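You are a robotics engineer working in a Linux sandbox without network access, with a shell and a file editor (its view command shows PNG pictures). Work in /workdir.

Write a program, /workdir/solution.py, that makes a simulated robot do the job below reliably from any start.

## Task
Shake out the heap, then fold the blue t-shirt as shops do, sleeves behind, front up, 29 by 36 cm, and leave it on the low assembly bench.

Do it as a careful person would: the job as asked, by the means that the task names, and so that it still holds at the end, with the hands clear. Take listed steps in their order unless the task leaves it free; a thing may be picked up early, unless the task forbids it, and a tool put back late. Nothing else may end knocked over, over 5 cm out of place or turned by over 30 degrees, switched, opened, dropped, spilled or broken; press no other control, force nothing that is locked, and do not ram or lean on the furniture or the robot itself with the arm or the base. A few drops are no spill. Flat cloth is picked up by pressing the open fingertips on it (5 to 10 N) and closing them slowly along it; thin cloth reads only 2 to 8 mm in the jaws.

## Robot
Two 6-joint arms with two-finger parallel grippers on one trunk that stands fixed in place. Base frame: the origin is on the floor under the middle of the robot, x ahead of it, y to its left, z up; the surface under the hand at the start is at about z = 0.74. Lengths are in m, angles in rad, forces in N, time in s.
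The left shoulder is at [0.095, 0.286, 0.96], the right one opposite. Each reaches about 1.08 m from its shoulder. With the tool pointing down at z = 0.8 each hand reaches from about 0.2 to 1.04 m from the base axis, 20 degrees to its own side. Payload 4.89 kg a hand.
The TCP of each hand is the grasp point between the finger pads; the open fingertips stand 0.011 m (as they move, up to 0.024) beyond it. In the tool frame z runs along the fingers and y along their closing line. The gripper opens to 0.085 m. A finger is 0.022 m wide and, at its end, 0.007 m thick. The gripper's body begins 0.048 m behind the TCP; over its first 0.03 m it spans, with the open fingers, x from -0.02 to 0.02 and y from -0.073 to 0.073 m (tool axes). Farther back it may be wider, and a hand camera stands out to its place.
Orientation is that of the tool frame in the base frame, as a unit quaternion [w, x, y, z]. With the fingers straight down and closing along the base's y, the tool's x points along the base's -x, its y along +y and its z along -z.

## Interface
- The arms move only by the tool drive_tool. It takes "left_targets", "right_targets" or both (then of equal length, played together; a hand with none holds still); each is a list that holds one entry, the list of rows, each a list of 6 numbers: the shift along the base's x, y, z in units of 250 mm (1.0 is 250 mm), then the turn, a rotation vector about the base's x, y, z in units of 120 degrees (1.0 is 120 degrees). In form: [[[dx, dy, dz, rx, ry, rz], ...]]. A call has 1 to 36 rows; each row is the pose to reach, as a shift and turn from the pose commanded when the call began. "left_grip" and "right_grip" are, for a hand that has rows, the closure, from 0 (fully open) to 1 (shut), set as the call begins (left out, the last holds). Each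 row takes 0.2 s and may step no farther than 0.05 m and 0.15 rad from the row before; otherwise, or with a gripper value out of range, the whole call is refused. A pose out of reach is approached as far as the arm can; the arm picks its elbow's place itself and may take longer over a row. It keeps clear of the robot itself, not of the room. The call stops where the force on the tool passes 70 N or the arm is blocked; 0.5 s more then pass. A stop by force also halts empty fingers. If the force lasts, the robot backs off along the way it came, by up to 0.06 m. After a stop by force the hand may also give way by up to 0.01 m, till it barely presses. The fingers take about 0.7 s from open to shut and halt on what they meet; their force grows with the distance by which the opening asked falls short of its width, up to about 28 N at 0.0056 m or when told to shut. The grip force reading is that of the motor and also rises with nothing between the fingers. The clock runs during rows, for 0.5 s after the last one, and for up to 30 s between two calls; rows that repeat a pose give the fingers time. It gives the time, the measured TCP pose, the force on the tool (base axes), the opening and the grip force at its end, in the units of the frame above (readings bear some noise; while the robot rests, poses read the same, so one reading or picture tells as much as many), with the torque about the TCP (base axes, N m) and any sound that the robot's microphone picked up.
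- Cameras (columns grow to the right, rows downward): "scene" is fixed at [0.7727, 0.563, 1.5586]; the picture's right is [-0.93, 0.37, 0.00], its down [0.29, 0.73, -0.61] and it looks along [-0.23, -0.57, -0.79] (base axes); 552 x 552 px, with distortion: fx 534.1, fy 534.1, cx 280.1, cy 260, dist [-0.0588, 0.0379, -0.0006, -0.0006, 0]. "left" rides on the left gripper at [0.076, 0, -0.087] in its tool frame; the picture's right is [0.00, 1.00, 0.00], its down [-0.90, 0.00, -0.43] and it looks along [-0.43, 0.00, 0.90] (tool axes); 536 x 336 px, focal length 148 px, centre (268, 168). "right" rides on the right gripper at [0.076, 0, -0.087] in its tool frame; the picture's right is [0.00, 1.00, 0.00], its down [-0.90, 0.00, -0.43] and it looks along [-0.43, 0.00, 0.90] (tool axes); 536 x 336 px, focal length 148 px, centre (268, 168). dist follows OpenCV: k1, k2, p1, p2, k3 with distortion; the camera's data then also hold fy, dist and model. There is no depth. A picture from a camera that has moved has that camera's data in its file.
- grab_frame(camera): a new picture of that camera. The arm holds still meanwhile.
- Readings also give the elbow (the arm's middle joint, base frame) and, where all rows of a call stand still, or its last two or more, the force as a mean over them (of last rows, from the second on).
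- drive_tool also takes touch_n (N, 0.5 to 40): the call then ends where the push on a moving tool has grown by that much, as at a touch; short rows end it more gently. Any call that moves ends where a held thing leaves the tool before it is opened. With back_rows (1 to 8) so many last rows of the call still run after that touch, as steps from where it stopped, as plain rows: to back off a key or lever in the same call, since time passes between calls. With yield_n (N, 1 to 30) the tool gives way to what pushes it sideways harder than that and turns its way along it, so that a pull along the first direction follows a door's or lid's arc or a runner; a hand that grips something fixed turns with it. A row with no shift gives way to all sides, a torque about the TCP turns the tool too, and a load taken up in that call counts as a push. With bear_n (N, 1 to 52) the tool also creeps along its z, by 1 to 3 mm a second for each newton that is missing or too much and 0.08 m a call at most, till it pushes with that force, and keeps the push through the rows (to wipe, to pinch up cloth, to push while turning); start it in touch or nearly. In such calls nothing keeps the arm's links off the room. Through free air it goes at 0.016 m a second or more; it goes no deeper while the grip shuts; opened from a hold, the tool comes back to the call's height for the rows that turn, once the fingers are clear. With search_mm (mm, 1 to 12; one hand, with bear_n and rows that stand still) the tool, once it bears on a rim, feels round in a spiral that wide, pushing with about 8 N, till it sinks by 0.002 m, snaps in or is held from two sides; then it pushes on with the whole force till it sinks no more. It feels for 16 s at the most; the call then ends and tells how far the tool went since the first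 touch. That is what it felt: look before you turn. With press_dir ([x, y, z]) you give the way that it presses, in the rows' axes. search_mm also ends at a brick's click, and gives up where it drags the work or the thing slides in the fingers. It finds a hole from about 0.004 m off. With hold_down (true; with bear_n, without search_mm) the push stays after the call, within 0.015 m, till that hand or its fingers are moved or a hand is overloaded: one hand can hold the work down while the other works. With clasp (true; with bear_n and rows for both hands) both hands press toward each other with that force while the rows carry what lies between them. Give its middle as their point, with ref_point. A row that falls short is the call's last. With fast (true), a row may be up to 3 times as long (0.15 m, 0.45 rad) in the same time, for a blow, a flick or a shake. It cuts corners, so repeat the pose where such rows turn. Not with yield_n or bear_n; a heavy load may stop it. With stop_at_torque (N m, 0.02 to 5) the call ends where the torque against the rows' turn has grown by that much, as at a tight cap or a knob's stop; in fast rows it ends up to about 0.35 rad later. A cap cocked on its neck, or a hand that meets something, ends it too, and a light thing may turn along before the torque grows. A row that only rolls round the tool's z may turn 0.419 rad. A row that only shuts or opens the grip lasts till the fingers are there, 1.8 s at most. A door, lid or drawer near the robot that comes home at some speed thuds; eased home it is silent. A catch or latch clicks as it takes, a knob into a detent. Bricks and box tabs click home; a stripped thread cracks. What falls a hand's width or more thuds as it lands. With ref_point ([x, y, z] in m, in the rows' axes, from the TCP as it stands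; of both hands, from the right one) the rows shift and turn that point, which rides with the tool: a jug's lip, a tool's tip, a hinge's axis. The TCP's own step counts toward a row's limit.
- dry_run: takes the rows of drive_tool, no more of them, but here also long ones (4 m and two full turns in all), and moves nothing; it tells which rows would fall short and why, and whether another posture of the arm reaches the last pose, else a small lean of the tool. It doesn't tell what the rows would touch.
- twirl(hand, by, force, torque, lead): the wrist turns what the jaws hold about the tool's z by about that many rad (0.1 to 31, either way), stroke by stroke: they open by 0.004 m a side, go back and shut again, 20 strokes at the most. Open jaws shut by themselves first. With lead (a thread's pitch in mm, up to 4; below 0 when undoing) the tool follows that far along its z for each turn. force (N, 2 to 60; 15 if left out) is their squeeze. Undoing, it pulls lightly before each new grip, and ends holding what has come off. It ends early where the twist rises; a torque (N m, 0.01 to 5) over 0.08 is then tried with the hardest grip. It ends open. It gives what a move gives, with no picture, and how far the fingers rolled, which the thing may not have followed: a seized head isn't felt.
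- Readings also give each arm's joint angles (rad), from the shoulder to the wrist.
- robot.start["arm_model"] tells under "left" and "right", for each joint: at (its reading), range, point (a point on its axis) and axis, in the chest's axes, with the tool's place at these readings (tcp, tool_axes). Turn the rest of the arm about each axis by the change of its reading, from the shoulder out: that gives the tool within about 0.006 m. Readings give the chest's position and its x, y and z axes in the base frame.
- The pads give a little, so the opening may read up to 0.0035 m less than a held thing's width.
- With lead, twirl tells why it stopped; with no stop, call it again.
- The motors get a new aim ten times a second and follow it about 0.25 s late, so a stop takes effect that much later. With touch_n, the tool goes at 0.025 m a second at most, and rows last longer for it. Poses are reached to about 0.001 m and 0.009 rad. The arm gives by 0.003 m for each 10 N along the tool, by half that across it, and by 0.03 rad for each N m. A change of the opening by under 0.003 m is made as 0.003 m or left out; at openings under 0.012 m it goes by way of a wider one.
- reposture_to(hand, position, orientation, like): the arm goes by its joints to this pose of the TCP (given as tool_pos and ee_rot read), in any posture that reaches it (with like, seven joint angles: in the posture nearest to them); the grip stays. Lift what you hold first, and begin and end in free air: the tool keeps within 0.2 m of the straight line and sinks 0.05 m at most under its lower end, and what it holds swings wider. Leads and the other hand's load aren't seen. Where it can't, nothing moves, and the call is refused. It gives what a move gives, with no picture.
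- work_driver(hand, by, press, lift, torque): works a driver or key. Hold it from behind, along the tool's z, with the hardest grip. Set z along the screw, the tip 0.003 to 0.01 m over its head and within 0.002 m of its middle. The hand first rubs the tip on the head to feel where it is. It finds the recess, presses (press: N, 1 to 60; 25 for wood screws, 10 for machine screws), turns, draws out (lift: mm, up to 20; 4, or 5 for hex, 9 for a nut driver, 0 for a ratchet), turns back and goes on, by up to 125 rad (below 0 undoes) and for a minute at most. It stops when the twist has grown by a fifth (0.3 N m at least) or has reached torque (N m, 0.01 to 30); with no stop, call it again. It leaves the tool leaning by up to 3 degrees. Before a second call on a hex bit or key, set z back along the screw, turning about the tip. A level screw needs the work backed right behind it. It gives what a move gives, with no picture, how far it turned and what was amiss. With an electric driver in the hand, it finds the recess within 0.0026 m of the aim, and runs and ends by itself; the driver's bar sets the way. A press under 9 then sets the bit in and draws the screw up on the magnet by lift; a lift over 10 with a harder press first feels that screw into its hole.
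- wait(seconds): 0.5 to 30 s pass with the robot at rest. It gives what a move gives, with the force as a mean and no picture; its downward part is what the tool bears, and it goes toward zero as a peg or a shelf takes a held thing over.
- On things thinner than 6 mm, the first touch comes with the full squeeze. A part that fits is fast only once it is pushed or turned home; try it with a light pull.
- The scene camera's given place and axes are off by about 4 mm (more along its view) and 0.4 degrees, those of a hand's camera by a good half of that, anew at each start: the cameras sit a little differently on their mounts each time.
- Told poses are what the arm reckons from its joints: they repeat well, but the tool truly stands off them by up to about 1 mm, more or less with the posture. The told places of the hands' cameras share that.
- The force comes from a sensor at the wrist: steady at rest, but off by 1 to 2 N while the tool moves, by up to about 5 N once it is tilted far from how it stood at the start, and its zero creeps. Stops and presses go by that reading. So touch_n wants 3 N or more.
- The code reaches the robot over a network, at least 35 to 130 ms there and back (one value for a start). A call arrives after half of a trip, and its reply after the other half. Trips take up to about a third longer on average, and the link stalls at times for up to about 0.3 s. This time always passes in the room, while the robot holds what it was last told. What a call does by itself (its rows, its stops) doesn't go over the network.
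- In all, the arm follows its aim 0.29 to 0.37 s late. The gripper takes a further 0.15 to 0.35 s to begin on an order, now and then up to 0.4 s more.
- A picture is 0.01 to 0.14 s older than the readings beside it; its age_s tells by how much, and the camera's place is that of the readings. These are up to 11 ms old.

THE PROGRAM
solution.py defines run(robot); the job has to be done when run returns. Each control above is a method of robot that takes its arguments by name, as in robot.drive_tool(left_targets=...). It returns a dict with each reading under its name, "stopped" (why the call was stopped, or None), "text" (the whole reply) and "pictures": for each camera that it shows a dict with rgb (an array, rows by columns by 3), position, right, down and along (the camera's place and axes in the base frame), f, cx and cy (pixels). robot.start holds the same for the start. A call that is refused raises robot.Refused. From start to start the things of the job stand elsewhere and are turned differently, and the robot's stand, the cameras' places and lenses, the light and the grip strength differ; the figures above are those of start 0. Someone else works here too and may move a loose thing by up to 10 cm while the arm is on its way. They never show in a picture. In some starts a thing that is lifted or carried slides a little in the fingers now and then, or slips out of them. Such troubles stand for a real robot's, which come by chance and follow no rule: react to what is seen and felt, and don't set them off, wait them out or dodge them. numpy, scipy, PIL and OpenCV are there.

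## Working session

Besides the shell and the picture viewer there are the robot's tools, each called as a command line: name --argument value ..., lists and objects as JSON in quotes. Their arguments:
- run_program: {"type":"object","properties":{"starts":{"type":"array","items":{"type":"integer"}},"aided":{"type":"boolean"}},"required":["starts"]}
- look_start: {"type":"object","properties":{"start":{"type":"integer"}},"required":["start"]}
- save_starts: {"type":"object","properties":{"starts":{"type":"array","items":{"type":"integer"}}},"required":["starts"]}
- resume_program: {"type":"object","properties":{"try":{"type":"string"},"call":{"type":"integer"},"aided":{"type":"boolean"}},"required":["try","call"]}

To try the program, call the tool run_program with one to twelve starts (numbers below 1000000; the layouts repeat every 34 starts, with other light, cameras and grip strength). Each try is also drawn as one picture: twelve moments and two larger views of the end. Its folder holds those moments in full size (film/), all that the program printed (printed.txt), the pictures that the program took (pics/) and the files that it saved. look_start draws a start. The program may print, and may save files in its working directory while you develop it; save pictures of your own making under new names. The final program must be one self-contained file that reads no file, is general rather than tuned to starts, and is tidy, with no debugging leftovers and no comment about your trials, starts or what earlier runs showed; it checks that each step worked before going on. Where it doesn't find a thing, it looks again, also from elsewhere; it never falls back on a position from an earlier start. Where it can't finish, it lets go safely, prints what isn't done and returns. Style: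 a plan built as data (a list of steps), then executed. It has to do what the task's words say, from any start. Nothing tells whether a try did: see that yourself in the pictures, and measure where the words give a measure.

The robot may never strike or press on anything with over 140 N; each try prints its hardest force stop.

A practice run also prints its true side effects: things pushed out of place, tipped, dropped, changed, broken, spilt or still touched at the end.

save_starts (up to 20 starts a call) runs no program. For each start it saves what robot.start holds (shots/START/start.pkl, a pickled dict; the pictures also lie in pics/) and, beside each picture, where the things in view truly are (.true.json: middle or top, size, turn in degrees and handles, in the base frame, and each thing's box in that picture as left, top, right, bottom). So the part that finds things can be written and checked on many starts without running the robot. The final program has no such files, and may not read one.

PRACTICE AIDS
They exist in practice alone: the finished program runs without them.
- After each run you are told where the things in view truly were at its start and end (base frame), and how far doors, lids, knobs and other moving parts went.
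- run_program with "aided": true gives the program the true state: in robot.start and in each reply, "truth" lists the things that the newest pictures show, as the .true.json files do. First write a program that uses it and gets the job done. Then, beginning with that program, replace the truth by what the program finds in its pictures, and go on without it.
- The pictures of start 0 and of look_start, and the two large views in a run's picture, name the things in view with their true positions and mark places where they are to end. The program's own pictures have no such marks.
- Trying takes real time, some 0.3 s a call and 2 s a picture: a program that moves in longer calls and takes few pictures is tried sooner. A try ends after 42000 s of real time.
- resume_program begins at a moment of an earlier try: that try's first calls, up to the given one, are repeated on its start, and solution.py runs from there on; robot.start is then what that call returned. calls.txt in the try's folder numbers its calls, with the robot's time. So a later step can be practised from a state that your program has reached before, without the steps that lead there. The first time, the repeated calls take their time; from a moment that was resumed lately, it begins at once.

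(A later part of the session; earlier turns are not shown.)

```bash
cd /workdir; mkdir -p src; cat > src/a_head.py <<'E'
"""Shake out a heaped t-shirt and fold it as shops do: sleeves behind, front up."""
from dataclasses import dataclass

import cv2
import numpy as np
from scipy import ndimage, optimize
from scipy.spatial import cKDTree
from scipy.spatial.transform import Rotation

HANDS = ("left", "right")
BENCH_Z = 0.74
UP = np.array([0.0, 0.0, 1.0])


class Setback(Exception):
    """A step did not have the result that the next one needs."""


# ---------------------------------------------------------------- plane geometry

def unit(v):
    return np.asarray(v, float) / max(np.linalg.norm(v), 1e-9)


def heading(v):
    return float(np.arctan2(v[1], v[0]))


def toward(angle):
    return np.array([np.cos(angle), np.sin(angle)])


def wrap(angle, period=2 * np.pi):
    return (angle + period / 2) % period - period / 2


def above(xy, height):
    """The point at a height over the bench top."""
    return np.array([xy[0], xy[1], BENCH_Z + height])


E
cat > src/b_kin.py <<'E'
# ---------------------------------------------------------------- arm geometry

SIDE = {"left": 1.0, "right": -1.0}
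ARM_BASE = {hand: np.array([0.06, 0.42 * SIDE[hand], 0.96]) for hand in HANDS}
UPPER_ARM, FOREARM, WRIST_OFFSET, WRIST_LINK, TOOL_LENGTH = 0.425, 0.3922, 0.1335, 0.0999, 0.2422
FINGERS_DOWN = Rotation.from_matrix(np.diag([-1.0, 1.0, -1.0]))


def tool_turn(yaw=0.0, lean=0.0):
    """Fingers down and closing across the direction yaw, their tips swung toward it by lean."""
    return Rotation.from_euler("ZY", [yaw, -lean]) * FINGERS_DOWN


def posture(hand, position, turn):
    """The wrist's roll and the points along the arm for a tool pose; None if it is not easily reached."""
    mirror = np.array([1.0, SIDE[hand], 1.0])
    tool_x, _, tool_z = turn.as_matrix().T * mirror
    tcp = (position - ARM_BASE[hand]) * mirror
    wrist = tcp - TOOL_LENGTH * tool_z
    radius = np.hypot(wrist[0], wrist[1])
    if radius < WRIST_OFFSET + 0.07:
        return None
    pan = heading(wrist) + np.arcsin(WRIST_OFFSET / radius)
    ahead, aside = np.append(toward(pan), 0.0), np.append(toward(pan + np.pi / 2), 0.0)
    if abs(tool_z @ aside) > 0.92:
        return None
    link = unit((tool_z @ ahead) * UP - tool_z[2] * ahead)
    forearm_end = wrist - WRIST_LINK * link + WRIST_OFFSET * aside
    span = np.linalg.norm(forearm_end)
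    roll = np.arctan2(np.linalg.det([link, tool_x, tool_z]), -link @ tool_x)
    if not 0.19 < span < 0.803 or abs(roll) > 2.9:
        return None
    bend = np.arccos((UPPER_ARM ** 2 + span ** 2 - FOREARM ** 2) / (2 * UPPER_ARM * span))
    slope = np.arctan2(forearm_end[2], forearm_end @ ahead) + bend
    elbow = UPPER_ARM * (np.cos(slope) * ahead + np.sin(slope) * UP)
    chain = [np.zeros(3), -WRIST_OFFSET * aside, elbow - WRIST_OFFSET * aside, elbow, forearm_end,
             wrist - WRIST_LINK * link, wrist, tcp - 0.06 * tool_z]
    return roll, np.array(chain) * mirror + ARM_BASE[hand]


def leaned_to_reach(hand, position, turn):
    """The nearest turn, leaning away from or toward the arm's base, with which a position is reached."""
    axis = np.append(toward(heading(position - ARM_BASE[hand]) - np.pi / 2), 0.0)
    for lean in sorted(np.arange(-12, 37) * 0.05, key=abs):
        leaned = Rotation.from_rotvec(lean * axis) * turn
        if posture(hand, position, leaned):
            return leaned
    return None


def pinch_turn(hand, xy, closing, freedom=0.8):
    """Yaw and lean that put both fingertips on the bench at xy, closing about along a direction."""
    outward = heading(xy - ARM_BASE[hand][:2])
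    yaws = [(outward + wrap(closing + side + off - outward), off)
            for side in (-np.pi / 2, np.pi / 2) for off in np.linspace(-freedom, freedom, 9)]
    options = [(abs(off) + abs(lean) + 0.2 * abs(yaw - outward), yaw, lean)
               for yaw, off in yaws for lean in np.linspace(-0.6, 0.6, 9)]
    for _, yaw, lean in sorted(options):
        if all(posture(hand, above(xy, height), tool_turn(yaw, lean)) for height in (0.02, 0.1)):
            return yaw, lean
    return None


E
cat > src/c_motion.py <<'E'
# ---------------------------------------------------------------- moving the hands

ROW_TIME, ROW_SHIFT, ROW_TURN, MAX_ROWS = 0.2, 0.25, np.radians(120), 36
FULL_OPENING, EMPTY_OPENING = 0.085, 0.0012


@dataclass
class Waypoint:
    position: np.ndarray
    turn: Rotation
    speed: float = 0.45


class Arms:
    """Both arms, driven through waypoints in the base frame."""

    def __init__(self, robot):
        self.robot = robot
        self.readings = robot.start

    def position(self, hand):
        return np.array(self.readings[hand + "_tool_pos"], float)

    def turn(self, hand):
        return Rotation.from_quat(np.roll(self.readings[hand + "_ee_rot"], -1))

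    def force(self, hand):
        return np.array(self.readings[hand + "_force"], float)

    def opening(self, hand):
        return self.readings[hand + "_gripper_width"]

    def holds(self, hand):
        return EMPTY_OPENING < self.opening(hand) < 0.025

    def picture(self, camera):
        return self.robot.grab_frame(camera=camera)["pictures"][camera]

    def drive(self, rows, openings=None, **options):
        """One call of drive_tool; gives the reason if it stopped early."""
        for hand in rows:
            options[hand + "_targets"] = [np.asarray(rows[hand], float).tolist()]
        for hand, opening in (openings or {}).items():
            options[hand + "_grip"] = 1.0 - opening / FULL_OPENING
        self.readings = self.robot.drive_tool(**options)
        return self.readings["stopped"]

    def stay(self, hands, rows, opening=None, **options):
        openings = None if opening is None else dict.fromkeys(hands, opening)
        return self.drive({hand: np.zeros((rows, 6)) for hand in hands}, openings, **options)

    def poses_along(self, routes):
        """Row by row, the poses of the hands on routes of equally many waypoints."""
        poses = [{hand: (self.position(hand), self.turn(hand)) for hand in routes}]
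        for leg in zip(*routes.values()):
            goal = {hand: (w.position, w.turn) for hand, w in zip(routes, leg)}
            step = min(w.speed for w in leg) * ROW_TIME
            for pose in between(poses[-1], within_reach(goal), step, 0.3):
                poses += between(poses[-1], within_reach(pose), 0.148, 0.42)
        return poses

    def follow(self, routes, openings=None, **options):
        """Move the hands together through their waypoints; gives the reason if they stopped early."""
        poses = self.poses_along(routes)
        while len(poses) > 1:
            rows = {hand: [] for hand in routes}
            for count, pose in enumerate(poses[1:MAX_ROWS + 1], 1):
                for hand, (position, turn) in poses[0].items():
                    rows[hand].append(np.r_[(pose[hand][0] - position) / ROW_SHIFT,
                                            (pose[hand][1] * turn.inv()).as_rotvec() / ROW_TURN])
                if any(np.linalg.norm(rows[hand][-1][3:]) > 1.2 for hand in routes):
                    break
            stopped = self.drive(rows, openings, fast="touch_n" not in options, **options)
            if stopped:
                return stopped
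            poses, openings = poses[count:], None
        return None


def within_reach(poses):
    reached = {}
    for hand, (position, turn) in poses.items():
        leaned = leaned_to_reach(hand, position, turn)
        reached[hand] = (position, turn if leaned is None else leaned)
    return reached


def between(start, goal, step, turn_step):
    """Evenly spaced poses of the hands after start, up to and with goal."""
    shifts = {hand: goal[hand][0] - start[hand][0] for hand in goal}
    turns = {hand: (goal[hand][1] * start[hand][1].inv()).as_rotvec() for hand in goal}
    count = int(np.ceil(max(max(np.linalg.norm(shifts[hand]) / step, np.linalg.norm(turns[hand]) / turn_step, 1)
                            for hand in goal)))
    return [{hand: (start[hand][0] + part * shifts[hand], Rotation.from_rotvec(part * turns[hand]) * start[hand][1])
             for hand in goal} for part in np.arange(1, count + 1) / count]


E
cat > dev/proxy.py <<'E'


# ======== development wrapper
import time as _time, pickle as _pickle, traceback as _tb
class _Proxy:
    def __init__(s, robot):
        s._r=robot; s.start=robot.start; s.Refused=robot.Refused; s.t0=_time.time(); s.n=0
        s.f=open('log.txt','w'); s.rec=[]; s.truth=robot.start.get('truth'); s.st=robot.start
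        s.rec.append((0,'start',{}, {k:v for k,v in robot.start.items() if k!='pictures'}))
    def shirt(s):
        for t in s.truth or []:
            if 'shirt' in t['name']: return t
    def note(s,*a): print('   #',*a,file=s.f,flush=True)
    def __getattr__(s,name):
        fn=getattr(s._r,name)
        def call(**kw):
            who='/'.join(f.name for f in _tb.extract_stack()[-6:-1] if f.name not in('drive','follow','run','_run','picture','<module>','main'))
            try: res=fn(**kw)
            except s.Refused as e:
                s.note('REFUSED',who,e); raise
            s.n+=1
            if any('shirt' in t['name'] for t in res.get('truth') or []): s.truth=res['truth']
            s.rec.append((s.n,name,kw,{k:v for k,v in res.items() if k!='pictures'}))
            r3=lambda v,n=3:' '.join(f'{x:.{n}f}' for x in v)
            if name=='grab_frame':
                t=s.shirt()
                print(s.n,'pic',kw['camera'],who,(t['lies_open'],t['own_corners'],t['neck']) if t else '',file=s.f,flush=True)
            elif 'left_tool_pos' in res:
                s.st=res; rows=len((kw.get('left_targets') or kw.get('right_targets') or [[]])[0])
                print(s.n,f"[{_time.time()-s.t0:.0f}] t={res['time_s']:.1f} {who} n={rows}",*[f"{h[0].upper()}({r3(res[h+'_tool_pos'])}) w{res[h+'_gripper_width']*1000:.1f} F({r3(res[h+'_force'],1)})" for h in HANDS if h+'_targets' in kw],*(['STOP',res['stopped']] if res['stopped'] else []),res.get('sound',''),file=s.f,flush=True)
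            return res
        return call
_run=run
def run(robot):
    global note
    p=_Proxy(robot); note=p.note
    try: _run(p)
    except Exception: p.note(_tb.format_exc()); print('CRASH',_tb.format_exc()[-300:])
    _pickle.dump(p.rec,open('rec.pkl','wb'))
E
cat > dev/e3.py <<'E'
W=Waypoint
def run(robot):
    A=Arms(robot)
    T={t['name']:t for t in robot.truth}
    b=T['low assembly bench']['top']; x0=b[0]-0.4; yb=b[1]+0.44
    t=T['white laundry tote']; a=np.radians(t['yaw']); ya=t['centre'][1]+0.145*abs(np.sin(a))+0.106*abs(np.cos(a)); yc=(ya+yb)/2
    var=int(robot.start['pictures']['scene']['f']*10+robot.start['left_tool_pos'][2]*1e4)
    along=var%2; print('var along',along)
    yaw={}
    def survey():
        A.follow({'left':[W(above((x0+0.36,yc+0.05),0.62),tool_turn(0,-0.1),0.7)],'right':[W(above((0.4,-0.2),0.5),tool_turn(0.9,0.5),0.7)]},dict.fromkeys(HANDS,0.085))
        A.picture('left'); A.picture('scene')
        return np.array(robot.shirt()['own_corners'])
    def pinch(spots):
        R={}
        for h,(xy,cl) in spots.items():
            r=pinch_turn(h,xy,cl) or pinch_turn(h,xy,cl,1.5); note('pinch',h,xy,cl,r); yaw[h]=r[0]; R[h]=tool_turn(*r)
        A.follow({h:[W(above(spots[h][0],0.12),R[h],0.6),W(above(spots[h][0],0.04),R[h],0.3),W(above(spots[h][0],0.026),R[h],0.1)] for h in spots},dict.fromkeys(spots,0.05))
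        A.stay(spots,2,bear_n=7); A.stay(spots,3,0.0,bear_n=7)
        A.follow({h:[W(A.position(h)+0.08*UP,R[h],0.25)] for h in spots})
        if not all(A.holds(h) for h in spots): raise Setback('miss')
    def shake(hs,n=2):
        A.follow({h:[W(A.position(h)+d*UP,A.turn(h),0.74) for d in (-0.12,-0.12,0,0)*n] for h in hs})
    def pair(x,gap,z,sp=0.4): return {h:W(above((x,yc+SIDE[h]*gap/2),z),tool_turn(yaw[h]),sp) for h in HANDS}
    def go(*ps,**k): return A.follow({h:[p[h] for p in ps] for h in HANDS},**k)
    def spread(gap,drop,xs,xe):
        d=heading(A.position('left')-A.position('right'))
        for h in HANDS: yaw[h]+=wrap(np.pi/2-d)
        yaw['left']=np.clip(yaw['left'],-2.0,2.3); yaw['right']=np.clip(yaw['right'],-1.8,2.6)
        z=drop+0.07; xm=0.55
        go({h:W(above(A.position(h),max(0.35,A.position(h)[2]-0.74)),A.turn(h)) for h in HANDS},pair(xm,gap-0.07,z))
        A.follow({h:[W(A.position(h)+[0,SIDE[h]*0.07,0],A.turn(h),0.1)] for h in HANDS},touch_n=3.5)
        gap=np.linalg.norm(A.position('left')-A.position('right')); note('gap',gap); gap-=0.015
        A.follow({h:[W(A.position(h)+[0,-SIDE[h]*0.0075,d],A.turn(h),0.74) for d in (0,)+(-0.1,-0.1,0,0)*2] for h in HANDS})
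        for c in ('left','right','scene'): A.picture(c)
        s=np.sign(xe-xs)
        go(pair(xs,gap,z),pair(xs,gap,drop-0.02),pair(xe-s*0.08,gap,0.07,0.3),pair(xe,gap,0.035,0.2))
        A.stay(HANDS,3,0.05)
        A.follow({h:[W(A.position(h)+0.12*UP,A.turn(h),0.3)] for h in HANDS})
    oc=survey(); c=np.array(robot.shirt()['centre'])
    k=2
    if np.linalg.norm(oc[0]-c)>0.13 and abs(oc[0,1]-c[1])<0.02: k=0
    d=unit((c-oc[k])[:2])
    pinch({'left':(oc[k,:2]+0.018*d,heading(d)+np.pi/2)})
    P=np.array([x0+0.27,ya+0.13]); yaw['left']=0
    A.follow({'left':[W(above(A.position('left'),0.4),A.turn('left')),W(above(P,0.92),tool_turn(0))]})
    shake(['left'])
    rv=W(above(P+[-0.03,-0.03],0.27),tool_turn(1.2,0.1)); r0=W(A.position('right'),A.turn('right'))
    A.picture('right')
    A.follow({'left':[W(above(P,0.72),tool_turn(0)),W(above(P+[0,0.3],0.5),tool_turn(0),0.35),W(above(P+[0,0.56],0.46),tool_turn(0),0.35)],'right':[r0,r0,rv]})
    A.picture('right'); A.picture('scene')
    oc=np.array(robot.shirt()['own_corners']); L=A.position('left')
    k=np.argmax(np.linalg.norm(oc-L,axis=1)); d=unit((L-oc[k])[:2])
    pinch({'right':(oc[k,:2]+0.02*d,heading(d)+np.pi/2)})
    spread(0.72,0.48,x0+0.55,x0+0.1)
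    oc=survey(); c=oc[:,:2].mean(0)
    def two(i,j):
        if oc[i,1]+0.3*oc[i,0]<oc[j,1]+0.3*oc[j,0]: i,j=j,i
        c=np.array(robot.shirt()['centre'])
        cl=heading(oc[i]-oc[j])+(0 if along else np.pi/2)
        pinch({h:(oc[k,:2]+0.025*unit((c-oc[k])[:2]),cl) for h,k in zip(HANDS,(i,j))})
    two(2,3)
    spread(0.65,0.55,x0+0.68,x0+0.14) if (var//2)%2 else spread(0.65,0.55,x0+0.08,x0+0.64)
    oc=survey()
    two(0,1)
    spread(0.39,0.64,x0+0.08,x0+0.68) if (var//4)%2 else spread(0.39,0.64,x0+0.66,x0+0.07)
    survey()
    A.follow({'left':[W(above((x0+0.25,yc),0.35),tool_turn(0,-0.1),0.7)]}); A.picture('left')
    A.follow({'left':[W(above((x0+0.55,yc),0.35),tool_turn(0,-0.1),0.7)]}); A.picture('left')
E
cat src/a_head.py src/b_kin.py src/c_motion.py dev/e3.py dev/proxy.py > solution.py
cat > dev/mock0.py <<'E'
import sys,pickle,json,numpy as np,os,time
sys.path.insert(0,'/workdir'); import solution as S
from scipy.spatial.transform import Rotation as Ro
class M:
    class Refused(Exception): pass
    def __init__(s,n):
        s.start=pickle.load(open(f'/workdir/shots/{n}/start.pkl','rb')); s.start['truth']=json.load(open(f'/workdir/shots/{n}/pics/000_left.true.json'))['things']; s.st=dict(s.start); s.k=0
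    def grab_frame(s,camera):
        s.k+=1
        if s.k>3: s.st['truth'][1]['own_corners']=[[.4,.15,.74],[.4,.55,.74],[.8,.05,.74],[.8,.65,.74]]
        return s.st
    def drive_tool(s,**k):
        st=s.st=dict(s.st)
        for h in S.HANDS:
            if h+'_targets' not in k: continue
            rows=np.array(k[h+'_targets'][0]); p0=np.array(st[h+'_tool_pos']); r0=Ro.from_quat(np.roll(st[h+'_ee_rot'],-1)); p,r=p0,r0; m=3 if k.get('fast') else 1
            for row in rows:
                p1=p0+row[:3]*.25; r1=Ro.from_rotvec(row[3:]*S.ROW_TURN)*r0
                assert np.linalg.norm(p1-p)<=.05*m and (r1*r.inv()).magnitude()<=.15*m
                if not S.posture(h,p1,r1): print('unreach',round(st['time_s'],1),h,p1.round(2))
                p,r=p1,r1
            st[h+'_tool_pos']=p.tolist(); st[h+'_ee_rot']=np.roll(r.as_quat(),1).tolist()
            if h+'_grip' in k: st[h+'_gripper_width']=max(.004,.085*(1-k[h+'_grip']))
        st['time_s']+=len(rows)*.2+.7
        return st
os.chdir('/tmp')
for n in map(int,sys.argv[1:]):
    t=time.time(); m=M(n); S.run(m); print(n,m.st['time_s'],time.time()-t)
E
python3 dev/mock0.py 0 1 13 | cut -c1-200 | head -70
```

```text
var along 0
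0 81.3 0.11990976333618164
var along 1
unreach 69.1 right [0.81 0.12 1.45]
unreach 69.1 right [0.84 0.12 1.45]
unreach 69.1 right [0.87 0.12 1.45]
unreach 69.1 right [0.94 0.12 1.45]
unreach 69.1 right [0.94 0.12 1.4 ]
unreach 69.1 right [0.94 0.12 1.36]
unreach 69.1 right [0.94 0.12 1.35]
unreach 69.1 right [0.93 0.12 1.34]
unreach 69.1 right [0.92 0.12 1.33]
1 82.09999999999998 0.14211535453796387
var along 1
unreach 68.9 right [0.84 0.14 1.45]
unreach 68.9 right [0.86 0.14 1.45]
unreach 68.9 right [0.88 0.14 1.45]
unreach 68.9 right [0.9  0.14 1.45]
unreach 68.9 right [0.9  0.14 1.4 ]
unreach 68.9 right [0.9  0.14 1.36]
unreach 68.9 right [0.88 0.14 1.35]
unreach 68.9 right [0.87 0.14 1.33]
13 81.89999999999999 0.13659024238586426
```

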